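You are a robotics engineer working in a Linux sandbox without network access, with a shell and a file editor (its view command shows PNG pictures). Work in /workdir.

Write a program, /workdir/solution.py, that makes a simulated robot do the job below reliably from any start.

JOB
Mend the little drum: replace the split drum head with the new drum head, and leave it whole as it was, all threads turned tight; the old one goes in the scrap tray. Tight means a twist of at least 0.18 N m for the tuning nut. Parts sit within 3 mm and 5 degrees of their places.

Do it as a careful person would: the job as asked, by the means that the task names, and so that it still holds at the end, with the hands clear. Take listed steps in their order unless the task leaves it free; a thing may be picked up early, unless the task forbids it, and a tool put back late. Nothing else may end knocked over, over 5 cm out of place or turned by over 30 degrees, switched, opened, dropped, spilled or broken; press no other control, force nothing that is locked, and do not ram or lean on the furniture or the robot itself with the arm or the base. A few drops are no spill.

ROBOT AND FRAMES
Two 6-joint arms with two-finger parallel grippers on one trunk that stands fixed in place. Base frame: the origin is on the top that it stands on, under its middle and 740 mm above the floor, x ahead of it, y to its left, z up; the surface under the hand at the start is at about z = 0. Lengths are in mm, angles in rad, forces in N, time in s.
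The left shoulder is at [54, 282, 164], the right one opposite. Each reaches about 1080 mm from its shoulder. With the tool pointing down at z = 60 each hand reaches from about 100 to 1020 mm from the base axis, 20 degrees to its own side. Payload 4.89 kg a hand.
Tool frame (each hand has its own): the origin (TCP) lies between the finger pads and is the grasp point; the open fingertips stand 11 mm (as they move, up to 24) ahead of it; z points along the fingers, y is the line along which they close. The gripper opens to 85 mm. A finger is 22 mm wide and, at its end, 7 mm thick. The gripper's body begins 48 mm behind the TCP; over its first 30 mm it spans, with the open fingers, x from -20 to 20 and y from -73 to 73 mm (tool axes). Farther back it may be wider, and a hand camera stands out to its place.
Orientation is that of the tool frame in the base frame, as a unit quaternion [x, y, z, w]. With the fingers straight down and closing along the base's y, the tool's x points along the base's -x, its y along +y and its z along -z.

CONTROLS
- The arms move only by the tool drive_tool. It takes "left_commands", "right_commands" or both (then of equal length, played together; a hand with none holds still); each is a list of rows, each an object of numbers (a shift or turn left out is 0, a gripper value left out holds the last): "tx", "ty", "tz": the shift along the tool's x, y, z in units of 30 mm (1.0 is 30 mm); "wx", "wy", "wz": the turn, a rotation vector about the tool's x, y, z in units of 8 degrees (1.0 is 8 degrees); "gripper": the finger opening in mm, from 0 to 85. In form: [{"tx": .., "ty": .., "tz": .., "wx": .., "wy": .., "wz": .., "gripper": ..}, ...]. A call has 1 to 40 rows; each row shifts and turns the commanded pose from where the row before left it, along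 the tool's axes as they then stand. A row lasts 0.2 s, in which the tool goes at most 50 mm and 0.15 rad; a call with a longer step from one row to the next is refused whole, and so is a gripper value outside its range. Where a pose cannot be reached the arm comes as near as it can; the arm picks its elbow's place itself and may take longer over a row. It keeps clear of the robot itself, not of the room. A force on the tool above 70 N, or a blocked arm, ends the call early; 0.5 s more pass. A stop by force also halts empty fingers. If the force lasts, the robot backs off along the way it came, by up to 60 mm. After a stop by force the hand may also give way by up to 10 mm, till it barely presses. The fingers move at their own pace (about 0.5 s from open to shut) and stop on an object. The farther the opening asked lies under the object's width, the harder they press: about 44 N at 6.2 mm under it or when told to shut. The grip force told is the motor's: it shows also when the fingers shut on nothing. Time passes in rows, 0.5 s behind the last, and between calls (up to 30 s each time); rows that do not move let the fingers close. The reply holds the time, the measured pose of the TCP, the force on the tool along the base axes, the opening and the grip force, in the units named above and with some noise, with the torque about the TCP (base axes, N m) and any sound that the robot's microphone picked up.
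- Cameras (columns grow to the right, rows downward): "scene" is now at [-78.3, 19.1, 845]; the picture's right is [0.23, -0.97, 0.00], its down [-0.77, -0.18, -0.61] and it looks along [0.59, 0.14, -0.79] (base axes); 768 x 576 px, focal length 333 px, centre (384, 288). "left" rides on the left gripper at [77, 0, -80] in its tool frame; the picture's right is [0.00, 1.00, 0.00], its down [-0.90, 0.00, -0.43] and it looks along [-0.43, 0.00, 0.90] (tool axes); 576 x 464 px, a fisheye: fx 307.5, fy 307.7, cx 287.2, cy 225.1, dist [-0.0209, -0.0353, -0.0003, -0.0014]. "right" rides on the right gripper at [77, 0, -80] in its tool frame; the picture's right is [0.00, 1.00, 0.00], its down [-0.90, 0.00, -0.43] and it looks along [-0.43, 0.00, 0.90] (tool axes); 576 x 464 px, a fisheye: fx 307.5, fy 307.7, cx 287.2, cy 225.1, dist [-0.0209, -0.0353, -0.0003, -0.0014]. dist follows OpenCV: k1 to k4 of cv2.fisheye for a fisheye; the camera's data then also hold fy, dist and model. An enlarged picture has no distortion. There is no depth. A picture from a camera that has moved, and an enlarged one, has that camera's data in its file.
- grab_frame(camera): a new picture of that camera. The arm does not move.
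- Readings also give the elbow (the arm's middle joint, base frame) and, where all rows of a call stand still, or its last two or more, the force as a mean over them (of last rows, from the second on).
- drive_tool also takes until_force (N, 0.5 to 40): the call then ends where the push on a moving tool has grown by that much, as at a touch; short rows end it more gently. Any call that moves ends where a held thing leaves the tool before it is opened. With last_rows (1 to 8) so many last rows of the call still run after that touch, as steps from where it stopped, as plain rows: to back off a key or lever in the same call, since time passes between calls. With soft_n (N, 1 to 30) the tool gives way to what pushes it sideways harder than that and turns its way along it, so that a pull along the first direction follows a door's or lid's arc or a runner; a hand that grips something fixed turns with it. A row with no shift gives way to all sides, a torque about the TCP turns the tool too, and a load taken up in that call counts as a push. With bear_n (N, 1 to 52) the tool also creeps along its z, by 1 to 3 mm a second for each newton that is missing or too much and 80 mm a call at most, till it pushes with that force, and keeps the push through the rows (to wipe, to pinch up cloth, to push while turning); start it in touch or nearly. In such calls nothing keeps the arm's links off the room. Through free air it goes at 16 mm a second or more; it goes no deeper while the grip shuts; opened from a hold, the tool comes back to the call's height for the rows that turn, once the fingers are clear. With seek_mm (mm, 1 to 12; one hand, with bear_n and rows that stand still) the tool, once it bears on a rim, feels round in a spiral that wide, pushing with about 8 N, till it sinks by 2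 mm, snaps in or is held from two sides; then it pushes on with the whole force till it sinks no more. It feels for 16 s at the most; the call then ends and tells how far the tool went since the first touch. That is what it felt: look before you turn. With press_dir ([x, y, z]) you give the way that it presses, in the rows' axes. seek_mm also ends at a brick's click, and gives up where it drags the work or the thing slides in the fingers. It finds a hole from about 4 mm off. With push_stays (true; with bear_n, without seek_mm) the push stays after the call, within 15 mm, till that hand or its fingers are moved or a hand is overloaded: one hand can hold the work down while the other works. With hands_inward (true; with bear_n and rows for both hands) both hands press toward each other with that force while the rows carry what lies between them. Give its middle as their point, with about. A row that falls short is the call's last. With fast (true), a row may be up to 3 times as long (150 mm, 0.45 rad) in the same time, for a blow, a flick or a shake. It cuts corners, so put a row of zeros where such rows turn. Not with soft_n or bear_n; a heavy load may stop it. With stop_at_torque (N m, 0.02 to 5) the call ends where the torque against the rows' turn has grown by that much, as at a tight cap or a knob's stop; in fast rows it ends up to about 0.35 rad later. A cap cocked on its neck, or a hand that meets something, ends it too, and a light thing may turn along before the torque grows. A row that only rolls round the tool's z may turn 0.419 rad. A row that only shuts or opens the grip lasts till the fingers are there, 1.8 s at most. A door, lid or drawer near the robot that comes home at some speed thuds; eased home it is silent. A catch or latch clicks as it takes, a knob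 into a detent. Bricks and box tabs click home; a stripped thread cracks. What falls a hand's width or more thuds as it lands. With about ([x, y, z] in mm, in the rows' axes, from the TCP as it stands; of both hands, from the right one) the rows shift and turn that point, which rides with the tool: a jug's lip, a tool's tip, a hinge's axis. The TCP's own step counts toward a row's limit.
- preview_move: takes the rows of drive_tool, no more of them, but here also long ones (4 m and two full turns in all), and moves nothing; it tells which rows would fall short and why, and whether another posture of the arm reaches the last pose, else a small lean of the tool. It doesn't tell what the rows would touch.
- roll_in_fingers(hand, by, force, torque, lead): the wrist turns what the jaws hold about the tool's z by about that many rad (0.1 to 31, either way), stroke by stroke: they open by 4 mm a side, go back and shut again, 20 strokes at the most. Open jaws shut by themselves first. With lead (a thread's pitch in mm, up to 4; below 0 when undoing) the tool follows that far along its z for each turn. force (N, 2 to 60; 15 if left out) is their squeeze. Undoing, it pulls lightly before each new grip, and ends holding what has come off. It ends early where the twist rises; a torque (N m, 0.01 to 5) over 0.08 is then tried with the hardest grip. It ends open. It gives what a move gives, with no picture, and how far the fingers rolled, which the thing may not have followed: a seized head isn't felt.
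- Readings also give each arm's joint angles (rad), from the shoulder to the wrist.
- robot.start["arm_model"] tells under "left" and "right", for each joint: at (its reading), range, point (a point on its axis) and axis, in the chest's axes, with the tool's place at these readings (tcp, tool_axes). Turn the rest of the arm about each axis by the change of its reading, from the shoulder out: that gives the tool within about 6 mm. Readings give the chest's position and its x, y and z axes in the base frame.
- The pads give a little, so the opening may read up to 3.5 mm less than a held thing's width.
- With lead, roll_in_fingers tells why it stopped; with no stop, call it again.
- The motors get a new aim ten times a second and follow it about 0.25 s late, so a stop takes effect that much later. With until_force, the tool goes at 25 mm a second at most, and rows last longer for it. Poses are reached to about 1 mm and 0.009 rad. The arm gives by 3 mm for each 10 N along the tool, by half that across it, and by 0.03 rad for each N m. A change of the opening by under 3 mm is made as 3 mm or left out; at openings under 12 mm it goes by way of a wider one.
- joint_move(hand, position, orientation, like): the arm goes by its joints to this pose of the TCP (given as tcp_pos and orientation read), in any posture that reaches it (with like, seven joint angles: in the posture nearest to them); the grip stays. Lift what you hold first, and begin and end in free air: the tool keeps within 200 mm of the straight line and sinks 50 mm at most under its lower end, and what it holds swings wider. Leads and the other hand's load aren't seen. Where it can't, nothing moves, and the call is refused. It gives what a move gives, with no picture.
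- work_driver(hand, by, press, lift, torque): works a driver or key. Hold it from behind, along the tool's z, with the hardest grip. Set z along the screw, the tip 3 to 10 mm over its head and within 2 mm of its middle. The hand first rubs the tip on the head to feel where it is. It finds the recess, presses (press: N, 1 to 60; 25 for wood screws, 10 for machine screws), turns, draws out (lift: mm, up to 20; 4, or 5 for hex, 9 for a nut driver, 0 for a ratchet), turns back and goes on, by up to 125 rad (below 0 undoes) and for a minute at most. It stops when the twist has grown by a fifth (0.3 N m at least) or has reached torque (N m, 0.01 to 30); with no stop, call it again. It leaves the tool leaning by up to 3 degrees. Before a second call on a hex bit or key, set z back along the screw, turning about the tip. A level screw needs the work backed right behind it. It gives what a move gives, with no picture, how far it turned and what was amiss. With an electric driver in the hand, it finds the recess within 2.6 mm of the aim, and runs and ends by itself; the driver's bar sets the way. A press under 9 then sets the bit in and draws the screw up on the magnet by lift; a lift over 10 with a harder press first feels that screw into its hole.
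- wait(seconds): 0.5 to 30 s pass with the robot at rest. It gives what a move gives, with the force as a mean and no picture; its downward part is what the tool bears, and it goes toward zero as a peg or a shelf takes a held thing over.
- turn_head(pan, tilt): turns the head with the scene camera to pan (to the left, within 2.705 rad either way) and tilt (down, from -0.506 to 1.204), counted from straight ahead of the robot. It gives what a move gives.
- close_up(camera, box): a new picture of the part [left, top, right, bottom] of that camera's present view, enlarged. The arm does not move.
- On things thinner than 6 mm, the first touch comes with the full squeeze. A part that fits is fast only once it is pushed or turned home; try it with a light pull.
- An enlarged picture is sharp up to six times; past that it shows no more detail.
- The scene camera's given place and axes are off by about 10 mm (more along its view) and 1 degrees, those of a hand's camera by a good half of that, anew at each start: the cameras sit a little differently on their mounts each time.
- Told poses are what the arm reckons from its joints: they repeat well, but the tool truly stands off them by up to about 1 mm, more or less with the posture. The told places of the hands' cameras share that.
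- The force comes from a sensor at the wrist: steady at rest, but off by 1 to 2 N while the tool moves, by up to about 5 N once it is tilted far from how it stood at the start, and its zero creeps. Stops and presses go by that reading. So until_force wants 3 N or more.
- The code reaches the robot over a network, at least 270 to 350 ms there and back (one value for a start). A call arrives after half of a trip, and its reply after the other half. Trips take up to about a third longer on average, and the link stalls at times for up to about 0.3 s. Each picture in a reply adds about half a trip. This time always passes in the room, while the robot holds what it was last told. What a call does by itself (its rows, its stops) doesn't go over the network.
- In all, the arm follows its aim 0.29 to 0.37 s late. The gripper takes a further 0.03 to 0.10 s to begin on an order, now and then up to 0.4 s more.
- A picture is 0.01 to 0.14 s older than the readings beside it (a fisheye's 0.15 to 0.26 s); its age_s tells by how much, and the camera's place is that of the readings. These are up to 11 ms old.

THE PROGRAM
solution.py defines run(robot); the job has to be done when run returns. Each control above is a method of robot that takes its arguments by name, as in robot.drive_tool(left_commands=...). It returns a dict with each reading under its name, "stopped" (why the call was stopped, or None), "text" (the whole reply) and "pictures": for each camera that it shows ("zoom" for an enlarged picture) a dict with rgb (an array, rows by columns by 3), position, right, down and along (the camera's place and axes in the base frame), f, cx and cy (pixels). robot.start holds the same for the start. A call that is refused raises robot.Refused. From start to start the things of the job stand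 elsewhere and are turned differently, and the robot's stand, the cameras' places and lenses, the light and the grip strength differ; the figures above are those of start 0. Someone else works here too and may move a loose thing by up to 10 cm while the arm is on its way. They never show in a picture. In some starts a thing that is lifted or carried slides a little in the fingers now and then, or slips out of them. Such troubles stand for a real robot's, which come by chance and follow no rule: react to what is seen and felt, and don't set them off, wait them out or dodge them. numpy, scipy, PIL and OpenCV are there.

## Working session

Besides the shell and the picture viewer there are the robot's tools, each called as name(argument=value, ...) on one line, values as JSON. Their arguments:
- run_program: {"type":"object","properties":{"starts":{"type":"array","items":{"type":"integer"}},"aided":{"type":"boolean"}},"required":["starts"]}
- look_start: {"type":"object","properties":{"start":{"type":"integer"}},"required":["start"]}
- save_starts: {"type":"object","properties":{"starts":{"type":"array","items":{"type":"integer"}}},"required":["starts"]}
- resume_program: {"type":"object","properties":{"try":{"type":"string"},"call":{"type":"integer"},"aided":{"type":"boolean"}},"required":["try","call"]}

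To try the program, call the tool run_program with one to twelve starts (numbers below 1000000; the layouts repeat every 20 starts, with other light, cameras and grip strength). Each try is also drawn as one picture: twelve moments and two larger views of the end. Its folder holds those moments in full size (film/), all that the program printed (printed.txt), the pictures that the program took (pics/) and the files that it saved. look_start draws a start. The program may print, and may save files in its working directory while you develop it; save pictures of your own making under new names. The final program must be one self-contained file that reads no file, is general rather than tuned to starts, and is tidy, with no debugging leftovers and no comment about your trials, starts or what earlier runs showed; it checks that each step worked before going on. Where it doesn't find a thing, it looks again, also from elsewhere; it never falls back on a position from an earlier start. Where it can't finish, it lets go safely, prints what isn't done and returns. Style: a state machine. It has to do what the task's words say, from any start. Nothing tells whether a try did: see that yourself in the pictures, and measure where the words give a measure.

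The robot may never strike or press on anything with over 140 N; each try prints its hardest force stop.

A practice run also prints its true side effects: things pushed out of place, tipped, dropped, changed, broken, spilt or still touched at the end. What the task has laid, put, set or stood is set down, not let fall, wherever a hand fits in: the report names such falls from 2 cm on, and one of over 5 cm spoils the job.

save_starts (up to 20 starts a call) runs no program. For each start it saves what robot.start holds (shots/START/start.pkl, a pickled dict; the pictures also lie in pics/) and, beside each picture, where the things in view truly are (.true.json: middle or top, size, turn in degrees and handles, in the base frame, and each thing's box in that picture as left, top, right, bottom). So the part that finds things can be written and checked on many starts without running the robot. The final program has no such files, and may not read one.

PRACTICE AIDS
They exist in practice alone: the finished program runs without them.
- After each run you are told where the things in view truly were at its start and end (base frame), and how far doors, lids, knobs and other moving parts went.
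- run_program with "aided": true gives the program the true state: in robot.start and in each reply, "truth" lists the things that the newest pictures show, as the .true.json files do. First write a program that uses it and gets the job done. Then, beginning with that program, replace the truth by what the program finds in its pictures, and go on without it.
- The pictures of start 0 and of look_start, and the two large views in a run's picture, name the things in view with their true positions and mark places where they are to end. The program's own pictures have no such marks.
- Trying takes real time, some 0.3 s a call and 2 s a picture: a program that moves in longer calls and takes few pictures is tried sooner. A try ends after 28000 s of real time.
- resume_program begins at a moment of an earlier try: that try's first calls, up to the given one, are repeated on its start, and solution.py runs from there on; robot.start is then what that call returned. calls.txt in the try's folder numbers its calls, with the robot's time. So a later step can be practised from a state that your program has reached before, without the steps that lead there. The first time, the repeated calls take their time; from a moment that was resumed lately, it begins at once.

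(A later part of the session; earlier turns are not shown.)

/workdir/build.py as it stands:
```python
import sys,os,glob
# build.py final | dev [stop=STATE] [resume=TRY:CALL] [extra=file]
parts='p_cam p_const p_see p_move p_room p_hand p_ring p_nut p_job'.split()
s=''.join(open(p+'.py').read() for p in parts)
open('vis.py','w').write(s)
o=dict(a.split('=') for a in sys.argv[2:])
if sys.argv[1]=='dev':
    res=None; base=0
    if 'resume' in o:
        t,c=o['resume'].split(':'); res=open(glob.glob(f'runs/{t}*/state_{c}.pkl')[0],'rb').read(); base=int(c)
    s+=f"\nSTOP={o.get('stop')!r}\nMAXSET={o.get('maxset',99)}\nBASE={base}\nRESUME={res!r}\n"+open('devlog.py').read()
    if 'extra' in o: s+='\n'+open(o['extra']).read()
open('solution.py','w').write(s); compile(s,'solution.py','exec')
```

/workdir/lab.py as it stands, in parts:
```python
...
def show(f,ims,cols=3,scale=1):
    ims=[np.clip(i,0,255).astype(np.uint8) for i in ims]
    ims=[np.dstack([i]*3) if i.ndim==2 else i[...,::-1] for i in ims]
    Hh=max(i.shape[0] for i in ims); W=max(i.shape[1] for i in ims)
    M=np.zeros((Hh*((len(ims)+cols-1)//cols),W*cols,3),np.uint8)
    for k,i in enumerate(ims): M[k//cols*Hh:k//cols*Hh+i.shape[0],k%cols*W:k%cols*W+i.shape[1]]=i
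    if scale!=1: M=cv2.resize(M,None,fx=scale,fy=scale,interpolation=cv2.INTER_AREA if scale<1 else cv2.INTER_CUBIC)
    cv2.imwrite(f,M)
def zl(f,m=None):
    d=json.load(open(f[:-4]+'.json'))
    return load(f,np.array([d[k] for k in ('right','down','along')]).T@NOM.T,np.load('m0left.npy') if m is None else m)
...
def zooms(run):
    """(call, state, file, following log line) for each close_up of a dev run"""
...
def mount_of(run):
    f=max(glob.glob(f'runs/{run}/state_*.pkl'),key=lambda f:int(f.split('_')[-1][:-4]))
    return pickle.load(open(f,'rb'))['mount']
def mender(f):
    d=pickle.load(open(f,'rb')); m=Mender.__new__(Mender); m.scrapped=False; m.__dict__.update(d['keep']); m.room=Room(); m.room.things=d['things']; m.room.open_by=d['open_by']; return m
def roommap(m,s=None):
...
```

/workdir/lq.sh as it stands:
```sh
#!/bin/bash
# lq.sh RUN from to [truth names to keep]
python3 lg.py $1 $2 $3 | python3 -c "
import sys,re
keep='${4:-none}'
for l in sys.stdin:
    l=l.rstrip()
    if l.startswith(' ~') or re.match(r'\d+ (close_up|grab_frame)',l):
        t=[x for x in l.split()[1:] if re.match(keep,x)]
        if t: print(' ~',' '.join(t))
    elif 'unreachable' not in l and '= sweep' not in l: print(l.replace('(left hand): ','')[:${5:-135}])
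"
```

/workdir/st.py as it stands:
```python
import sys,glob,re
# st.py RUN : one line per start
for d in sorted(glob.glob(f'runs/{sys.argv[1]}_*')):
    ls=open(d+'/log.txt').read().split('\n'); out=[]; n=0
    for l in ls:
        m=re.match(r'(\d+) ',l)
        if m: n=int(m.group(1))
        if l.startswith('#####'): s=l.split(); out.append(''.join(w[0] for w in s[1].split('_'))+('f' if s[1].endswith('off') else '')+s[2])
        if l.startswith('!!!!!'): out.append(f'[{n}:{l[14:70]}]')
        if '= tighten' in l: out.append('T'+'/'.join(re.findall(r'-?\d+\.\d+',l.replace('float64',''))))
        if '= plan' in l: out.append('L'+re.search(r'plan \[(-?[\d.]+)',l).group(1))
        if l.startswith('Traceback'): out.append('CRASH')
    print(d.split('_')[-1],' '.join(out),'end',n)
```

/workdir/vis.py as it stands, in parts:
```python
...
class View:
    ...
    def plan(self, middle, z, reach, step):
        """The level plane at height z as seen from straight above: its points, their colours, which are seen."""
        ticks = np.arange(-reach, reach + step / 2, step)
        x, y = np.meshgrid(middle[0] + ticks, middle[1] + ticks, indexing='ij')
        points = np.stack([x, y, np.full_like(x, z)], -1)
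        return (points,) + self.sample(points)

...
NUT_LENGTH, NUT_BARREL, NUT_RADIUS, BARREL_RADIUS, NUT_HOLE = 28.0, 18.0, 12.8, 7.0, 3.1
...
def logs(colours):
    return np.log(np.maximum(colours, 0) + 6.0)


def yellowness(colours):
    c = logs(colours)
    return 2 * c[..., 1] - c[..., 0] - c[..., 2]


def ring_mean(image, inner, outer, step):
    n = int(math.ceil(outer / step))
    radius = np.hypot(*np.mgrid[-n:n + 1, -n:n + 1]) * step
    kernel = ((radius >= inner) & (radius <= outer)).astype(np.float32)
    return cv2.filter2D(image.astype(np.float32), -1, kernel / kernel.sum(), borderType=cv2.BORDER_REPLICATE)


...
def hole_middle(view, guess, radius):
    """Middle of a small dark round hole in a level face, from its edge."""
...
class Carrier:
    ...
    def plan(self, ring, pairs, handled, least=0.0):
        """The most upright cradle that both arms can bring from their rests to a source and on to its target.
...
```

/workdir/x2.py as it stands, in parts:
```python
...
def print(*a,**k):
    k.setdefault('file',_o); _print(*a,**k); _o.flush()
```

```bash
cd /workdir && python3 st.py 030; grep -n "setback" runs/030_start52/log.txt | head; cat lg.py
```

```text
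start40 s1 L0.0 nof43 nof84 nof124 nof165 hof168 L0.0 oho207 [243:the left hand has no way to where it is needed] oho244 L0.0 oho283 nho286 L0.42 sh330 ho333 L0.0 sh375 no378 no419 no461 no505 t508 T0.0/4.02 T0.0/4.01 T0.0/4.01 T0.35/1.28 T0.33/0.95 T0.32/0.98 T0.59/0.55 T0.34/0.23 i603 end 610
start41 s1 L0.0 nof43 nof76 [106:the left hand was stopped on its way: stopped in row 4 (] nof109 nof183 nof224 hof227 L0.0 oho267 L0.0 oho309 nho312 L0.42 sh357 ho360 L0.0 sh405 no408 no452 [467:the fingers closed on no nut] no470 no550 no591 t594 T0.0/4.01 T0.0/4.01 T0.0/4.01 T0.3/1.26 T0.38/1.12 T0.33/1.06 T0.5/0.55 T0.3/0.42 i687 end 694
start42 s1 L0.0 nof43 [70:a tuning nut is not to be found] nof71 nof104 nof137 nof170 hof173 L0.0 oho211 L0.0 oho253 nho256 L0.0 sh299 ho302 L0.0 sh344 no347 no389 no433 no476 t479 T0.0/4.02 T0.0/4.01 T0.0/4.01 T0.36/1.3 T0.3/1.03 T0.32/1.03 T0.43/0.55 T0.37/0.34 i572 end 579
start43 s1 L0.0 nof45 nof76 nof109 nof142 hof145 L0.0 oho189 L0.0 oho229 nho232 L0.42 sh287 ho290 L0.0 sh339 no342 no384 no426 no470 t473 T0.0/4.01 T0.0/4.01 T0.0/4.01 T0.31/1.25 T0.4/1.16 T0.3/0.99 T0.33/0.47 T0.45/0.44 i567 end 574
start47 s1 L0.0 nof43 nof83 nof128 nof177 hof180 L0.0 oho219 L0.0 oho260 nho263 L0.0 sh307 ho310 L0.0 sh352 no355 no396 no440 no483 t486 T0.0/4.01 T0.0/4.01 T0.0/4.02 T0.36/1.29 T0.33/0.87 T0.36/1.03 T0.57/0.58 T0.32/0.17 i579 end 586
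start49 s1 L0.0 nof43 [70:a tuning nut is not to be found] nof71 nof104 nof136 nof169 hof172 L0.0 oho209 L0.0 oho251 nho254 L0.0 sh295 ho298 L0.0 sh339 no342 no383 no426 no467 t470 T0.0/4.02 T0.0/4.02 T0.0/4.01 T0.36/1.32 T0.34/1.04 T0.36/1.07 T0.36/0.07 T0.36/0.34 i563 [566:the hoop or a nut is not in its place] i567 [570:the hoop or a nut is not in its place] i571 [574:the hoop or a nut is not in its place] i575 end 582
start51 s1 L0.0 nof43 nof84 nof125 nof166 hof169 L0.0 oho207 L0.0 oho250 nho253 L0.0 sh297 ho300 L0.0 sh340 no343 no386 no429 no472 t475 T0.0/4.01 T0.0/4.02 T0.0/4.01 T0.38/1.25 T0.34/0.9 T0.32/1.03 T0.36/0.47 T0.31/0.18 i568 end 575
start52 s1 L0.0 nof43 nof84 [122:the left hand was stopped on its way: stopped in row 7 (] nof125 [134:the left hand has no way to where it is needed] nof137 [146:the left hand has no way to where it is needed] nof149 [158:the left hand has no way to where it is needed] nof161 [170:the left hand has no way to where it is needed] nof173 [182:the left hand has no way to where it is needed] end 185
start54 s1 L0.0 nof43 nof75 nof108 nof149 hof152 L0.0 oho189 L0.0 oho229 nho232 L0.0 sh273 ho276 L0.0 sh316 no319 no362 no404 no445 t448 T0.0/4.01 T0.0/4.01 T0.0/4.01 T0.37/1.27 T0.38/1.06 T0.34/1.05 T0.57/0.54 T0.42/0.34 i547 end 554
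start55 s1 L0.0 nof43 nof76 nof117 [155:the left hand was stopped on its way: stopped in row 6 (] nof158 nof221 hof224 L0.0 oho263 L0.0 oho303 nho306 L0.42 sh352 ho355 L0.0 sh396 no399 no443 [460:the left hand was stopped on its way: stopped in row 6 (] no463 no504 no547 t550 T0.0/4.02 T0.0/4.02 T0.0/4.01 T0.39/1.31 T0.32/0.99 T0.36/0.75 T0.5/0.56 i638 end 645
start57 s1 L0.0 nof43 nof75 nof108 nof145 hof148 L0.0 oho189 L0.0 oho231 nho234 L0.0 sh275 ho278 L0.0 sh357 no360 no402 [417:the fingers closed on no nut] no420 [438:the left hand was stopped on its way: stopped in row 13 ] no441 no500 no542 t545 T0.0/4.01 T0.0/4.01 T0.0/4.01 T0.36/1.3 T0.4/1.14 T0.43/1.12 T0.5/0.55 T0.34/0.28 i647 end 654
start59 s1 L0.0 nof43 [70:a tuning nut is not to be found] nof71 nof102 nof135 nof168 hof171 L0.0 oho211 L0.0 oho253 nho256 L0.42 sh304 ho307 L0.0 sh348 no354 no402 no445 [462:the left hand was stopped on its way: stopped in row 5 (] no465 no540 t543 T0.0/4.01 T0.0/4.01 T0.0/4.01 T0.38/1.23 T0.3/0.91 T0.33/0.98 T0.5/0.48 T0.33/0.17 i640 end 647
155:!!!!! setback the left hand was stopped on its way: stopped in row 7 (left hand): the held thing left the tool; the commanded pose is now the measured one
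170:!!!!! setback the left hand has no way to where it is needed
184:!!!!! setback the left hand has no way to where it is needed
198:!!!!! setback the left hand has no way to where it is needed
212:!!!!! setback the left hand has no way to where it is needed
226:!!!!! setback the left hand has no way to where it is needed
import sys,re,numpy as np
# lg.py run from_call to_call
run=sys.argv[1]; a,b=int(sys.argv[2]),int(sys.argv[3]) if len(sys.argv)>3 else 10**6
import glob
on=False
for l in open(glob.glob(f'runs/{run}/log.txt')[0]):
    m=re.match(r'(\d+) ',l)
    if m: on=a<=int(m.group(1))<=b
    if not on: continue
    l=re.sub(r' +',' ',l.rstrip()).replace('np.float64','').replace('array','')
    hs=re.findall(r'([lr]) \[([^\]]*)\] F=\[([^\]]*)\] M=\[([^\]]*)\] w=([\d.]+)',l)
    if not hs:
        if not re.match(r'\d+ (close_up|grab_frame) ?$',l): print(l[:230])
        continue
    head=l.split(' '); tag=head[0]+' '+head[2].split('>',1)[-1]
    P=[np.array(h[1].split(),float) for h in hs]; F=[np.array(h[2].split(','),float) for h in hs]; M=[np.array(h[3].split(','),float) for h in hs]
    tail=l.split('w=')[-1].split(' ',1); tail=tail[1][:60] if len(tail)>1 else ''
    tail=tail.replace('stopped in row','ST').replace('(left hand): the force on the tool changed by as mu','force')
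    f=lambda v,n=1:' '.join(f'{x:.{n}f}' for x in v)
    if len(hs)==2:
        o=(P[0]-P[1])[:3]; d=np.linalg.norm(o[:2]); o=np.array([o[0],o[1],0])/d; s=np.cross(o,[0,0,1])
        print(tag,'c',f((P[0]+P[1])[:3]/2),f'dz{P[0][2]-P[1][2]:.1f} d{d:.1f} sq',f([F[0]@o,-F[1]@o],0),'side',f([F[0]@s,F[1]@s],0),'up',f([F[0][2],F[1][2]]),'Mo',f([(M[0]+M[1])@o],2),'Ms',f([M[0]@s,M[1]@s],2),tail)
    else: print(tag,hs[0][0],f(P[0][:3]),f'{P[0][3]:.2f} F',f(F[0]),'M',f(M[0],2),'w',hs[0][4],tail)
```

```bash
cd /workdir && ./lq.sh 030_start52 112 140 'tuning' 170; ls runs/030_start52/pics | tail -22; echo; ./lq.sh 030_start42 43 48; echo; ./lq.sh 030_start49 43 48;  echo; ./lq.sh 030_start49 563 578; echo;  ./lq.sh 030_start59 43 48; echo; ./lq.sh 030_start40 203 248; cat lab.py
```

```text
112 unscrew>draw_off l 330.1 175.4 165.2 2.00 F -0.5 0.1 -1.3 M -0.01 -0.07 -0.01 w 25.5
 ~ tuningn[494,369,11]y-101t72
122 put>travel l 399.8 327.8 201.3 1.34 F -0.6 -0.1 -0.6 M 0.01 -0.10 0.01 w 19.6 ST 7 the held thing left the tool;
!!!!! setback the left hand was stopped on its way: stopped in row 7 the held thing left the tool; the commanded pose is now the measured one
 ~ tuningn[493,368,10]y-113t73
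123 leave>grip l 399.8 327.8 201.2 1.34 F -0.7 -0.6 -1.0 M 0.08 -0.10 0.01 w 46.5
124 let_go>leave l 399.6 327.8 246.2 1.34 F -1.0 -0.1 -0.8 M 0.01 -0.13 0.00 w 46.5
125 let_go>rest c 410.3 -114.4 360.1 dz0.3 d890.1 sq 0 -0 side -0 -0 up -0.5 -0.1 Mo -0.03 Ms -0.00 -0.01
##### nuts_off 125
127 hover>travel l 394.7 73.9 318.6 0.00 F -0.3 -0.2 -0.4 M 0.01 -0.04 0.02 w 85.0
 = locate [([357.64, 74.14, 115.78]), 0.0, '']
 = see_hoop_on_drum [(-0.22), {0: ([459.08, 47.04, 127. ]), 1: ([330.34, 175.53, 127. ]), 2: ([283.27, -0.17, 127. ])}, {2: ([283.27, -0.17, 127. ])}]
130 hover>travel l 436.6 327.9 216.9 -0.01 F 0.3 0.0 -0.6 M 0.00 0.01 0.02 w 85.0
133 hover>travel l 493.5 367.8 109.4 0.00 F 0.3 0.8 -0.4 M -0.13 0.04 0.04 w 85.0
 = find_loose_nut [([498.89, 355.41, 9.7 ]), ([-0.49, 0.85, 0.16])]
!!!!! setback the left hand has no way to where it is needed
135 leave>grip l 493.4 367.8 109.4 0.00 F 0.6 0.7 -0.4 M -0.09 0.07 0.02 w 46.5
136 let_go>leave l 493.6 367.8 154.6 0.00 F -0.3 -0.2 -0.9 M 0.03 -0.04 -0.01 w 46.5
137 let_go>rest c 410.3 -114.2 360.1 dz0.2 d890.5 sq 1 -0 side 0 0 up -1.0 -0.3 Mo 0.03 Ms -0.14 0.00
##### nuts_off 137
139 hover>travel l 394.5 73.9 319.0 0.00 F 0.1 0.0 -0.2 M -0.02 0.02 0.00 w 85.0
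 = locate [([357.9 , 74.21, 115.7 ]), 0.0, '']
 = see_hoop_on_drum [(-0.3), {0: ([459.35, 47.12, 127. ]), 1: ([330.6, 175.6, 127. ]), 2: ([283.45, 0.03, 127. ])}, {2: ([283.45, 0.03, 127. ])}]
173_zoom.json
173_zoom.png
176_zoom.json
176_zoom.png
183_zoom.json
183_zoom.png
186_zoom.json
186_zoom.png
189_zoom.json
189_zoom.png
196_zoom.json
196_zoom.png
199_zoom.json
199_zoom.png
202_zoom.json
202_zoom.png
209_zoom.json
209_zoom.png
212_zoom.json
212_zoom.png
215_zoom.json
215_zoom.png

45 hover>travel l 437.7 31.3 320.2 0.01 F -0.2 0.4 -0.1 M -0.05 -0.03 0.02 w 85.2
 = locate [([398.2 , 31.33, 115.77]), 0.0, '']
 = see_hoop_on_drum [(-0.23), {0: ([495.7 , -7.63, 127. ]), 1: ([383.09, 135.2 , 127. ]), 2: ([316.06, -34.08, 127. ])}, {1: ([383.09, 
48 hover>travel l 437.1 59.7 216.9 -0.00 F -0.3 -0.7 0.5 M 0.11 -0.04 0.03 w 85.2

45 hover>travel l 517.3 84.9 318.5 0.00 F -0.1 0.4 -0.2 M -0.07 0.00 0.01 w 85.1
 = locate [([479.94, 84.71, 115.74]), 0.0, '']
 = see_hoop_on_drum [(-0.26), {0: ([584.39, 73.93, 127. ]), 1: ([437.01, 180.39, 127. ]), 2: ([418.28, -0.28, 127. ])}, {1: ([437.01, 1
48 hover>travel l 437.2 60.9 216.9 -0.00 F 0.0 0.4 -0.1 M -0.05 0.02 0.01 w 85.1

563 tighten>leave l 442.3 184.8 187.2 1.75 F 1.4 0.4 -0.6 M -0.04 0.24 -0.02 w 46.5
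 = tighten [(0.36), (0.34)]
##### inspect 563
565 hover>travel l 515.9 84.1 318.4 -0.00 F 1.2 0.0 -0.9 M 0.00 0.20 0.00 w 85.1
 = locate [([478.48, 84.84, 115.87]), 0.0, '']
 = see_hoop_on_drum [(-0.13), {0: ([581.23, 64.99, 127. ]), 1: ([443.66, 183.9 , 127. ]), 2: ([409.71, 5.32, 127. ])}, {0: ([581.23, 64
!!!!! setback the hoop or a nut is not in its place
567 let_go>rest c 409.2 -114.9 359.2 dz-1.8 d890.9 sq -0 0 side 1 1 up -1.1 0.6 Mo 0.33 Ms 0.01 0.03
##### inspect 567
569 hover>travel l 516.2 84.8 317.8 0.00 F 0.7 0.2 -0.8 M -0.03 0.14 0.00 w 85.1
 = locate [([478.5 , 84.78, 116.04]), 0.0, '']
 = see_hoop_on_drum [(0.04), {0: ([581.4 , 64.96, 127. ]), 1: ([443.85, 183.81, 127. ]), 2: ([410.63, 4.67, 127. ])}, {0: ([581.4 , 64.
!!!!! setback the hoop or a nut is not in its place
571 let_go>rest c 410.4 -114.6 359.5 dz-0.6 d890.8 sq -0 1 side 1 0 up -0.9 0.8 Mo 0.28 Ms 0.05 0.05
##### inspect 571
573 hover>travel l 514.6 84.3 318.5 -0.01 F 0.9 0.6 -0.8 M -0.09 0.16 0.00 w 85.1
 = locate [([478.53, 84.97, 115.87]), 0.0, '']
 = see_hoop_on_drum [(-0.13), {0: ([581.32, 65.13, 127. ]), 1: ([443.8 , 183.93, 127. ]), 2: ([410.91, 4.64, 127. ])}, {0: ([581.32, 65
!!!!! setback the hoop or a nut is not in its place
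575 let_go>rest c 409.5 -114.8 360.6 dz0.3 d889.3 sq -0 1 side 1 0 up -0.9 1.1 Mo 0.29 Ms 0.03 0.14
##### inspect 575
577 hover>travel l 515.4 85.1 317.3 0.00 F 0.9 0.6 -0.6 M -0.07 0.17 -0.01 w 85.1
 = locate [([478.48, 84.98, 116.21]), 0.0, '']
 = see_hoop_on_drum [(0.21), {0: ([581.5, 65.1, 127. ]), 1: ([443.83, 184.09, 127. ]), 2: ([409.65, 5.36, 127. ])}, {0: ([581.5, 65.1, 

45 hover>travel l 266.6 134.5 317.4 -0.00 F 0.3 0.3 -0.2 M -0.03 0.05 -0.01 w 85.1
 = locate [([230.04, 133.72, 115.58]), 0.0, '']
 = see_hoop_on_drum [(-0.42), {0: ([329.37, 167.31, 127. ]), 1: ([151.54, 203.45, 127. ]), 2: ([209.39, 30.71, 127. ])}, {0: ([329.37, 
48 hover>travel l 436.7 60.4 216.2 -0.01 F -0.3 0.6 -0.2 M -0.10 -0.06 0.03 w 85.1

203 lower>shift c 454.9 425.1 25.8 dz-1.1 d192.2 sq 14 15 side -2 -2 up 4.9 6.1 Mo -0.03 Ms -0.00 -0.19
204 carry>release c 453.9 425.1 24.6 dz-1.0 d199.5 sq 0 -0 side 0 -0 up -1.0 0.0 Mo 0.07 Ms -0.01 -0.06
205 carry>release c 454.9 424.5 52.8 dz-1.3 d200.0 sq 1 -0 side -0 -0 up -1.1 -0.7 Mo -0.01 Ms -0.13 -0.04
206 carry>release c 455.6 425.4 177.0 dz0.4 d208.2 sq 1 -0 side -0 -0 up -1.4 -0.8 Mo -0.08 Ms -0.10 -0.06
207 carry>rest c 455.5 424.7 296.4 dz7.0 d209.8 sq 1 -0 side 0 -1 up -1.0 -0.4 Mo -0.04 Ms -0.14 -0.07
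##### old_head_out 207
!!!!! setback the left hand has no way to where it is needed
244 let_go>rest c 411.2 -114.9 360.5 dz-0.6 d889.4 sq 1 -1 side 0 -0 up -1.0 -0.4 Mo -0.01 Ms -0.12 -0.11
##### old_head_out 244
246 hover>travel l 437.0 -229.0 291.5 0.00 F 0.3 0.9 -1.0 M -0.13 0.05 0.01 w 85.3
 = see_tray False
import json,glob,pickle,os
from vis import *
NOM=np.array([[0,1,0],[-0.9023,0,-0.4312],[-0.4312,0,0.9023]]).T
def load(f,carrier=None,mount=np.zeros(6)):
    d=json.load(open(f[:-4]+'.json')); d['rgb']=cv2.imread(f)[...,::-1]
    if carrier is None:
        carrier=np.array([d[k] for k in ('right','down','along')]).T@NOM.T if d.get('model')=='fisheye' else np.eye(3)
    return View(d,carrier,mount)
def show(f,ims,cols=3,scale=1):
    ims=[np.clip(i,0,255).astype(np.uint8) for i in ims]
    ims=[np.dstack([i]*3) if i.ndim==2 else i[...,::-1] for i in ims]
    Hh=max(i.shape[0] for i in ims); W=max(i.shape[1] for i in ims)
    M=np.zeros((Hh*((len(ims)+cols-1)//cols),W*cols,3),np.uint8)
    for k,i in enumerate(ims): M[k//cols*Hh:k//cols*Hh+i.shape[0],k%cols*W:k%cols*W+i.shape[1]]=i
    if scale!=1: M=cv2.resize(M,None,fx=scale,fy=scale,interpolation=cv2.INTER_AREA if scale<1 else cv2.INTER_CUBIC)
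    cv2.imwrite(f,M)
def zl(f,m=None):
    d=json.load(open(f[:-4]+'.json'))
    return load(f,np.array([d[k] for k in ('right','down','along')]).T@NOM.T,np.load('m0left.npy') if m is None else m)
import re
def zooms(run):
    """(call, state, file, following log line) for each close_up of a dev run"""
    fs=sorted(glob.glob(f'runs/{run}/pics/*_zoom.png'),key=lambda f:int(os.path.basename(f).split('_')[0])); out=[]; state=None
    ls=open(f'runs/{run}/log.txt').read().split('\n')
    for i,l in enumerate(ls):
        if l.startswith('#####'): state=l.split()[1]
        m=re.match(r'(\d+) close_up',l)
        if m: out.append((int(m.group(1)),state,fs[len(out)],ls[i+1]))
    return out
def mount_of(run):
    f=max(glob.glob(f'runs/{run}/state_*.pkl'),key=lambda f:int(f.split('_')[-1][:-4]))
    return pickle.load(open(f,'rb'))['mount']
def mender(f):
    d=pickle.load(open(f,'rb')); m=Mender.__new__(Mender); m.scrapped=False; m.__dict__.update(d['keep']); m.room=Room(); m.room.things=d['things']; m.room.open_by=d['open_by']; return m
def roommap(m,s=None):
    from layouts import truth
    r=m.room; x,y=np.meshgrid(np.arange(900,-100,-3.),np.arange(750,-650,-3.),indexing='ij'); P=np.stack([x,y,0*x],-1)
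    g=r.gap(P); u=r.unknown_by(P)
    im=np.ascontiguousarray(np.dstack([np.clip(g*3,0,255)]*3)); im[g<0]=(0,120,255); im[u<0]=(255,80,80)
    for n,tt in (truth(s%20).items() if s is not None else ()):
        if n=='tuning nut' or 'centre' not in tt: continue
        c=tt['centre']; box=cv2.boxPoints(((c[0],c[1]),tt['size'][:2],tt['yaw']))
        px=np.stack([(750-box[:,1])/3,(900-box[:,0])/3],-1).astype(np.int32); cv2.polylines(im,[px],True,(0,200,0),1)
    return im
```

```bash
cd /workdir && python3 build.py final && cat > t18.py <<'E'
from lab import *
ims=[]
for run,call in (('030_start42',46),('030_start49',46),('030_start49',566),('030_start59',46),('030_start52',134)):
    z=[x for x in zooms(run) if abs(x[0]-call)<=1][0]; print(z[:3])
    v=zl(z[2],mount_of(run)); ims.append(cv2.resize(v.rgb,(560,int(560*v.rgb.shape[0]/v.rgb.shape[1])),interpolation=cv2.INTER_AREA)); print(v.rgb.shape)
m=mender('runs/030_start40/state_207.pkl'); ims.append(roommap(m,40))
show('v/a.png',ims,3)
E
python3 t18.py; grep -n -A12 "old_head_out 207" runs/030_start40/log.txt | cut -c1-150; sed -n '/old_head_out 207/,/old_head_out 244/p' runs/030_start40/log.txt | tail -8 | cut -c1-150
```

```text
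(46, 'nuts_off', 'runs/030_start42/pics/054_zoom.png')
(576, 576, 3)
(46, 'nuts_off', 'runs/030_start49/pics/054_zoom.png')
(576, 576, 3)
(566, 'inspect', 'runs/030_start49/pics/624_zoom.png')
(576, 576, 3)
(46, 'nuts_off', 'runs/030_start59/pics/055_zoom.png')
(576, 576, 3)
(134, 'nuts_off', 'runs/030_start52/pics/163_zoom.png')
(576, 576, 3)
288:##### old_head_out 207
289-208 unreachable {'left': array([ 438.5, -229.5,  290. ,    0. ])}
290-209 unreachable {'left': array([ 438.5, -229.5,  290. ,    0. ])}
291-210 unreachable {'left': array([ 424.5 , -258.48,  290.  ,   -0.9 ])}
292-211 unreachable {'left': array([ 424.5 , -258.48,  290.  ,   -0.9 ])}
293-212 unreachable {'left': array([ 424.5 , -200.52,  290.  ,    0.9 ])}
294-213 unreachable {'left': array([ 424.5 , -200.52,  290.  ,    0.9 ])}
295-214 unreachable {'left': array([ 393.09, -265.53,  290.  ,   -1.8 ])}
296-215 unreachable {'left': array([ 393.09, -265.53,  290.  ,   -1.8 ])}
297-216 unreachable {'left': array([ 393.09, -193.47,  290.  ,    1.8 ])}
298-217 unreachable {'left': array([ 393.09, -193.47,  290.  ,    1.8 ])}
299-218 unreachable {'left': array([ 438.5, -229.5,  380. ,    0. ])}
300-219 unreachable {'left': array([ 438.5, -229.5,  380. ,    0. ])}
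239 unreachable {'left': array([ 376.73, -198.09,  290.  ,   -0.9 ])}
240 unreachable {'left': array([ 333.39, -143.12,  290.  ,   -0.9 ])}
241 unreachable {'left': array([ 333.39, -143.12,  290.  ,   -0.9 ])}
242 unreachable {'left': array([290.05, -88.16, 290.  ,  -0.9 ])}
243 unreachable {'left': array([290.05, -88.16, 290.  ,  -0.9 ])}
!!!!! setback the left hand has no way to where it is needed
244 t=464.9 _lg2>let_go>rest n=20 l [401.2  329.7  360.2    0.01] F=[0.0, 0.8, -1.0] M=[-0.12, 0.02, 0.0] w=40.7 | r [ 421.2 -559.5  360.8    0. ] F=[
##### old_head_out 244
```

View /workdir/v/a.png

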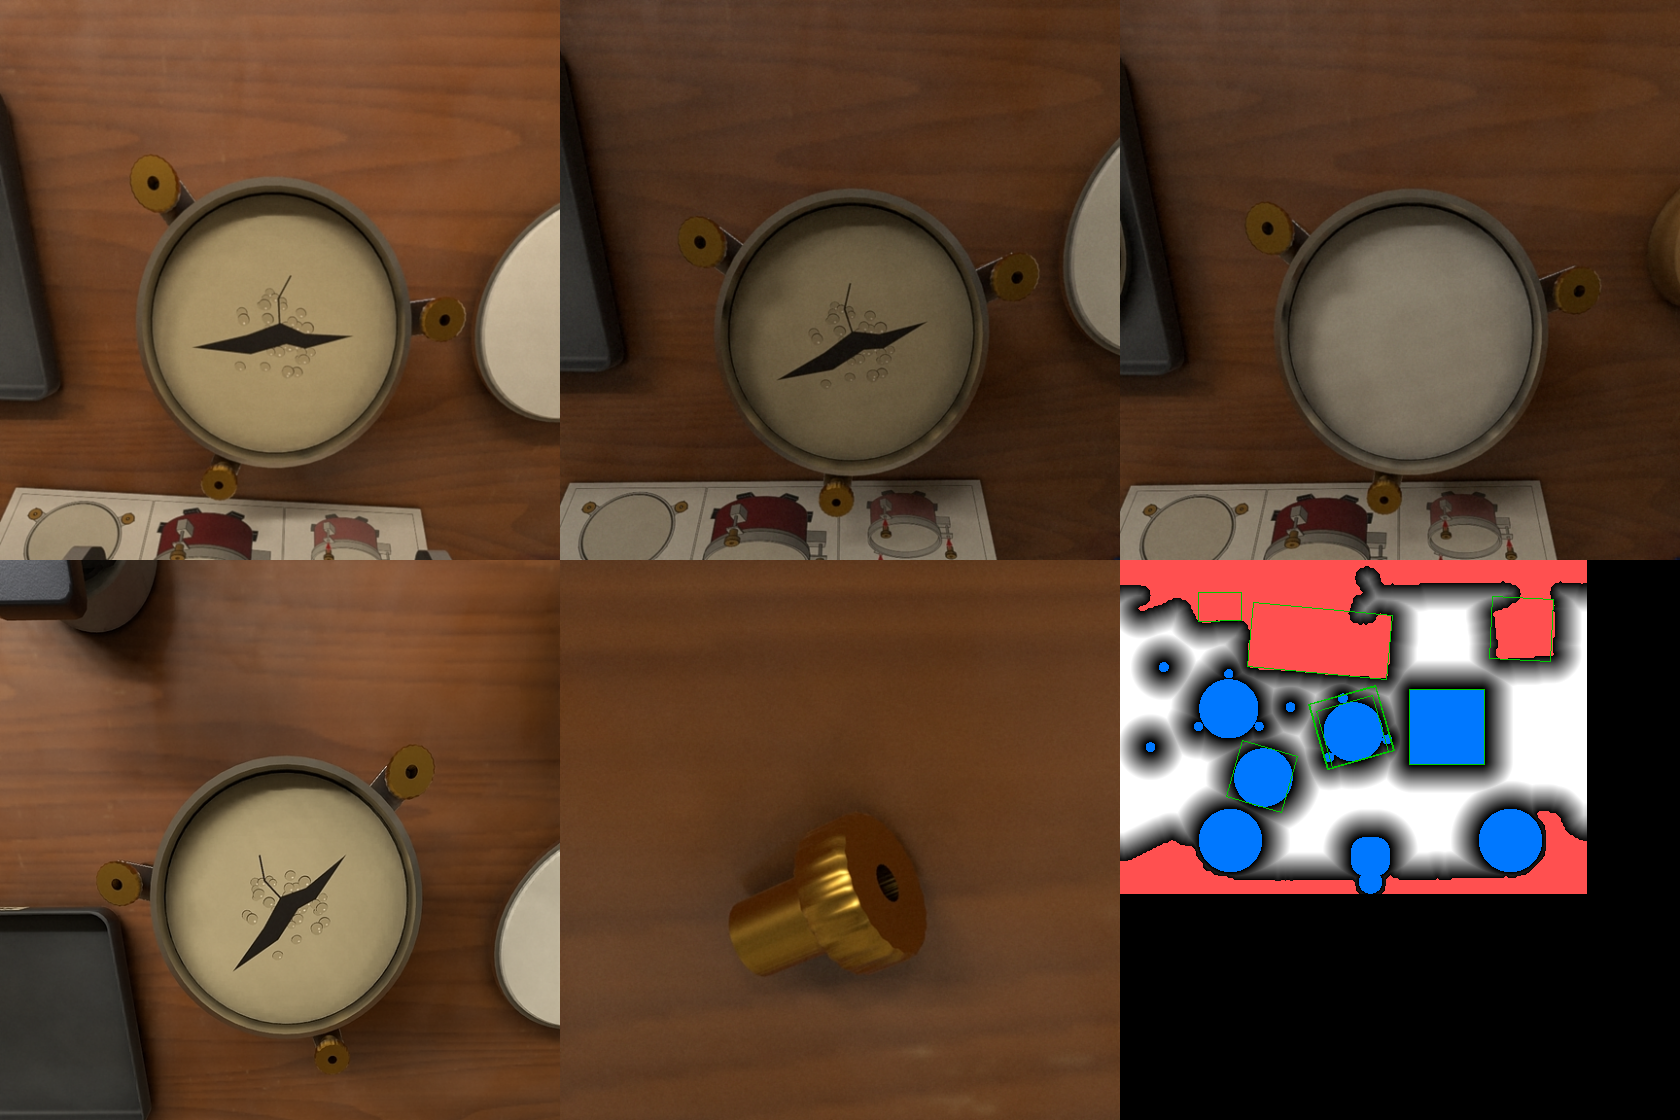

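```bash
cd /workdir && cat > t18.py <<'E'
from lab import *
np.set_printoptions(suppress=True,precision=2,linewidth=200)
def diag(view,studs):
    mid=np.mean(studs,0); step=0.7
    points, colours, seen = view.plan(mid, 127, 125, step)
    brass, light = yellowness(colours), logs(colours)[..., :2].mean(-1)
    disc = np.minimum(ring_mean(brass, 4.5, 8, step), ring_mean(brass, 8, 11, step) + 0.1)
    brassy = disc - ring_mean(brass, 17, 22, step)
    holed = ring_mean(light, 4.5, 8, step) - ring_mean(light, 0, 2.4, step)
    for s in studs:
        near=np.linalg.norm(points-s,axis=-1)<3
        i=np.unravel_index((holed*near).argmax(),near.shape)
        print('  disc %.2f brassy %.2f holed %.2f'%(disc[i],brassy[i],holed[i]),'r',hole_middle(view,points[i],NUT_HOLE), colours[i[0]+10,i[1]], colours[i[0]+27,i[1]])
for run,call in (('030_start42',46),('030_start49',46),('030_start49',566),('030_start59',46)):
    z=[x for x in zooms(run) if abs(x[0]-call)<=1][0]; print(z[:3])
    v=zl(z[2],mount_of(run))
    ls=open(f'runs/{run}/log.txt').read().split(f'\n{z[0]} close_up')[1].split('see_hoop_on_drum')[1].split('\n')[0]
    st=np.array([[float(t) for t in x.split(',')] for x in re.findall(r'array\(\[([^\]]*)\]',ls)[:3]])
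    diag(v,st)
E
python3 t18.py; grep -E "^20[4-7] " runs/030_start40/log.txt | cut -c1-250
```

```text
(46, 'nuts_off', 'runs/030_start42/pics/054_zoom.png')
  disc 0.88 brassy 0.78 holed 1.51 r (array([495.35,  -7.82, 127.  ]), np.float64(3.067337355195503)) [96.86 63.   13.05] [147.44 132.03 109.02]
  disc 0.90 brassy 0.84 holed 1.73 r (array([383.1, 135.2, 127. ]), np.float64(3.1482518198254223)) [83.25 51.88 10.38] [94.81 54.91 28.56]
  disc 0.74 brassy 0.74 holed 1.72 r (array([315.55, -33.52, 127.  ]), np.float64(3.157007973030383)) [116.52  78.21  21.71] [118.73  74.45  44.5 ]
(46, 'nuts_off', 'runs/030_start49/pics/054_zoom.png')
  disc 0.91 brassy 0.82 holed 1.86 r (array([584.08,  73.8 , 127.  ]), np.float64(3.1398254022458585)) [80.07 52.57 10.94] [128.05 117.18 101.43]
  disc 0.92 brassy 0.87 holed 1.67 r (array([437.  , 180.38, 127.  ]), np.float64(3.205859935728935)) [60.5  37.22  5.03] [64.03 38.24 21.39]
  disc 0.82 brassy 0.80 holed 1.79 r (array([418.27,  -0.3 , 127.  ]), np.float64(3.1827447381107583)) [81.38 53.38 14.69] [75.12 45.81 25.62]
(566, 'inspect', 'runs/030_start49/pics/624_zoom.png')
  disc 0.93 brassy 0.88 holed 1.56 r (array([581.24,  65.  , 127.  ]), np.float64(3.107538488768756)) [75.67 48.75  9.62] [122.77 111.96  95.1 ]
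  disc 0.93 brassy 0.87 holed 1.48 r (array([443.76, 183.82, 127.  ]), np.float64(3.1936227835515676)) [60.02 38.32  5.32] [66.36 38.86 19.86]
  disc 0.81 brassy 0.80 holed 1.67 r (array([409.71,   5.32, 127.  ]), np.float64(3.179491996913121)) [80.8  54.32 13.44] [75.86 43.95 26.86]
(46, 'nuts_off', 'runs/030_start59/pics/055_zoom.png')
  disc 0.91 brassy 0.81 holed 1.73 r (array([329.41, 167.34, 127.  ]), np.float64(3.214516397912829)) [87.98 56.93 10.47] [99.43 60.5  33.56]
  disc 0.79 brassy 0.74 holed 1.72 r (array([151.2 , 203.05, 127.  ]), np.float64(3.2697480556257883)) [96.56 65.9  16.68] [102.12  64.    38.88]
  disc 0.76 brassy 0.75 holed 1.57 r (array([209.43,  30.71, 127.  ]), np.float64(3.2570622702172236)) [100.08  67.82  17.66] [81.14 49.85 29.01]
204 t=439.8 hoop_off>carry>release n=4 l [454.   524.9   24.1   -1.57] F=[0.3, 0.1, -1.0] M=[-0.01, 0.04, 0.01] w=40.7 | r [453.8  325.4   25.1    1.57] F=[0.0, 0.3, 0.0] M=[-0.06, 0.03, 0.02] w=40.3  
205 t=441.4 hoop_off>carry>release n=3 l [454.9  524.5   52.1   -1.57] F=[0.0, 0.9, -1.1] M=[-0.13, 0.0, 0.01] w=40.7 | r [454.8  324.5   53.4    1.57] F=[-0.1, 0.2, -0.7] M=[-0.04, -0.01, 0.02] w=40.3  
206 t=443.1 hoop_off>carry>release n=3 l [455.7  529.5  177.2   -1.57] F=[-0.2, 0.7, -1.4] M=[-0.1, -0.02, 0.0] w=40.7 | r [455.5  321.3  176.8    1.56] F=[-0.4, 0.3, -0.8] M=[-0.06, -0.06, -0.01] w=40.3  
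207 t=444.8 hoop_off>carry>rest n=22 l [456.   529.6  299.9   -1.57] F=[0.2, 0.9, -1.0] M=[-0.14, 0.03, -0.02] w=40.7 | r [455.   319.8  292.9    1.57] F=[-0.6, 0.3, -0.4] M=[-0.07, -0.07, 0.01] w=40.3  
```

```bash
cd /workdir && grep -E "^\s*20[5-8]\b" runs/030_start40/calls.txt | cut -c1-400; ls runs/030_start40; ./lq.sh 030_start57 402 445 'tuning' 150 | grep -v "regrip\|run_down"
```

```text
205 441.4 s drive_tool
206 443.1 s drive_tool
207 444.8 s drive_tool
208 445.3 s preview_move
calls.txt
film
film.png
log.txt
pics
printed.txt
solution.py
state_1.pkl
state_124.pkl
state_165.pkl
state_168.pkl
state_207.pkl
state_244.pkl
state_283.pkl
state_286.pkl
state_330.pkl
state_333.pkl
state_375.pkl
state_378.pkl
state_419.pkl
state_43.pkl
state_461.pkl
state_505.pkl
state_508.pkl
state_603.pkl
state_84.pkl
402 leave l 481.6 65.4 187.5 -2.81 F 0.6 -0.4 -1.8 M 0.09 0.07 0.00 w 46.5
##### nuts_on 402
404 hover>travel l 422.0 105.0 318.5 -0.01 F 0.8 -0.5 -1.4 M 0.11 0.08 0.00 w 85.2
 = locate [([383.98, 103.86, 116.08]), 0.0, '']
 = see_hoop_on_drum [(0.08), {0: ([481.73, 64.29, 127. ]), 1: ([369.36, 207.84, 127. ]), 2: ([300.88, 39.67, 127. ])}, {0: ([481.73, 64.29, 127. ])}]
407 hover>travel l 374.8 639.6 217.9 0.00 F 0.6 -0.1 -0.9 M 0.05 0.03 0.01 w 85.2
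410 hover>travel l 349.5 639.3 109.4 0.00 F 0.6 0.2 -0.9 M 0.01 0.06 0.01 w 85.2
 = find_loose_nut [([340.12, 639.3 , 0. ]), ([0., 0., 1.])]
 ~ tuningn[280,652,19]y-116t130
413 come_down>travel l 339.7 639.4 66.2 0.00 F 0.6 0.2 -1.3 M 0.00 0.05 0.03 w 46.5
414 come_down>settle l 341.0 639.8 66.2 0.00 F 1.0 -0.7 -1.2 M 0.12 0.10 0.02 w 46.5
415 come_down>settle l 340.2 639.6 66.9 0.00 F 0.4 -0.3 -1.2 M 0.08 0.04 0.01 w 46.5
416 pick>come_down l 339.6 638.7 42.4 0.00 F 0.4 -0.1 -0.8 M 0.05 0.02 0.03 w 46.5
417 pick>grip l 339.6 638.8 42.4 0.00 F 0.4 0.1 -0.7 M 0.03 0.01 0.03 w 19.2
!!!!! setback the fingers closed on no nut
418 leave>grip l 339.6 638.8 42.4 0.00 F 0.0 -0.1 -0.4 M 0.05 -0.03 0.03 w 46.5
419 let_go>leave l 339.5 638.8 87.5 0.00 F 0.4 -0.1 -1.8 M 0.04 0.05 -0.01 w 46.5
420 let_go>rest c 410.6 -114.6 360.3 dz0.4 d891.4 sq -0 -0 side 1 -0 up -1.1 -0.2 Mo 0.04 Ms 0.05 -0.02
##### nuts_on 420
422 hover>travel l 422.5 103.8 319.3 0.00 F 0.4 0.4 -1.1 M -0.03 0.05 0.01 w 85.2
 = locate [([384.22, 104.15, 116.11]), 0.0, '']
 = see_hoop_on_drum [(0.11), {0: ([481.97, 64.62, 127. ]), 1: ([369.56, 208.12, 127. ]), 2: ([301.11, 39.98, 127. ])}, {0: ([481.97, 64.62, 127. ])}]
425 hover>travel l 374.8 639.2 217.0 0.00 F 0.1 -0.3 -1.0 M 0.08 -0.02 -0.01 w 85.2
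428 hover>travel l 264.6 647.2 109.2 0.00 F 0.5 -0.1 -1.5 M 0.06 0.06 0.00 w 85.2
 = find_loose_nut [([256.79, 645.85, 28. ]), ([-0., -0., -1.])]
431 come_down>travel l 247.4 651.5 71.7 -0.52 F 1.3 -0.8 -1.3 M 0.10 0.04 -0.01 w 40.0
432 come_down>settle l 247.6 651.6 71.7 -0.52 F 1.1 -0.3 -1.2 M 0.05 0.03 -0.02 w 40.0
433 come_down>settle l 246.8 651.6 71.7 -0.53 F 1.8 -0.8 -1.6 M 0.10 0.09 -0.02 w 40.0
434 take>come_down l 246.9 651.6 36.8 -0.52 F 1.1 -0.8 -1.3 M 0.08 0.03 0.02 w 40.0
 ~ tuningn[257,646,14]y-127t180 tuningn[620,340,14]y-22t0
435 take>grip l 246.8 651.7 37.0 -0.52 F 1.1 -0.9 -1.4 M 0.09 0.03 0.01 w 13.9
 ~ tuningn[257,646,74]y-127t180
436 fetch_nut>tip_over l 246.8 652.0 96.7 -0.52 F 1.2 -0.6 -2.5 M 0.03 0.00 -0.03 w 13.9
 ~ tuningn[387,713,11]y-107t74
438 put>travel l 330.6 648.8 201.3 -0.48 F 0.2 0.9 -1.6 M 0.00 0.18 0.14 w 7.1 ST 13 the held thing left the tool;
!!!!! setback the left hand was stopped on its way: stopped in row 13 the held thing left the tool; the commanded pose is now the measured one
 ~ tuningn[386,712,10]y-116t73
439 leave>grip l 330.7 648.9 201.3 -0.48 F 0.4 1.1 -1.1 M -0.05 0.14 0.17 w 45.9
440 let_go>leave l 330.6 648.8 246.5 -0.48 F 0.2 1.6 -1.7 M -0.06 0.20 0.19 w 45.9
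441 let_go>rest c 410.2 -115.2 360.0 dz-0.2 d889.6 sq 0 -0 side 1 -0 up -1.1 -0.1 Mo -0.01 Ms -0.04 -0.04
##### nuts_on 441
443 hover>travel l 422.3 103.7 317.7 -0.00 F 0.7 0.0 -1.1 M 0.02 0.08 -0.02 w 85.2
 = locate [([384.27, 103.74, 116.05]), 0.0, '']
 = see_hoop_on_drum [(0.05), {0: ([481.98, 64.18, 127. ]), 1: ([369.57, 207.7 , 127. ]), 2: ([301.17, 39.56, 127. ])}, {0: ([481.98, 64.18, 127. ])}]
```

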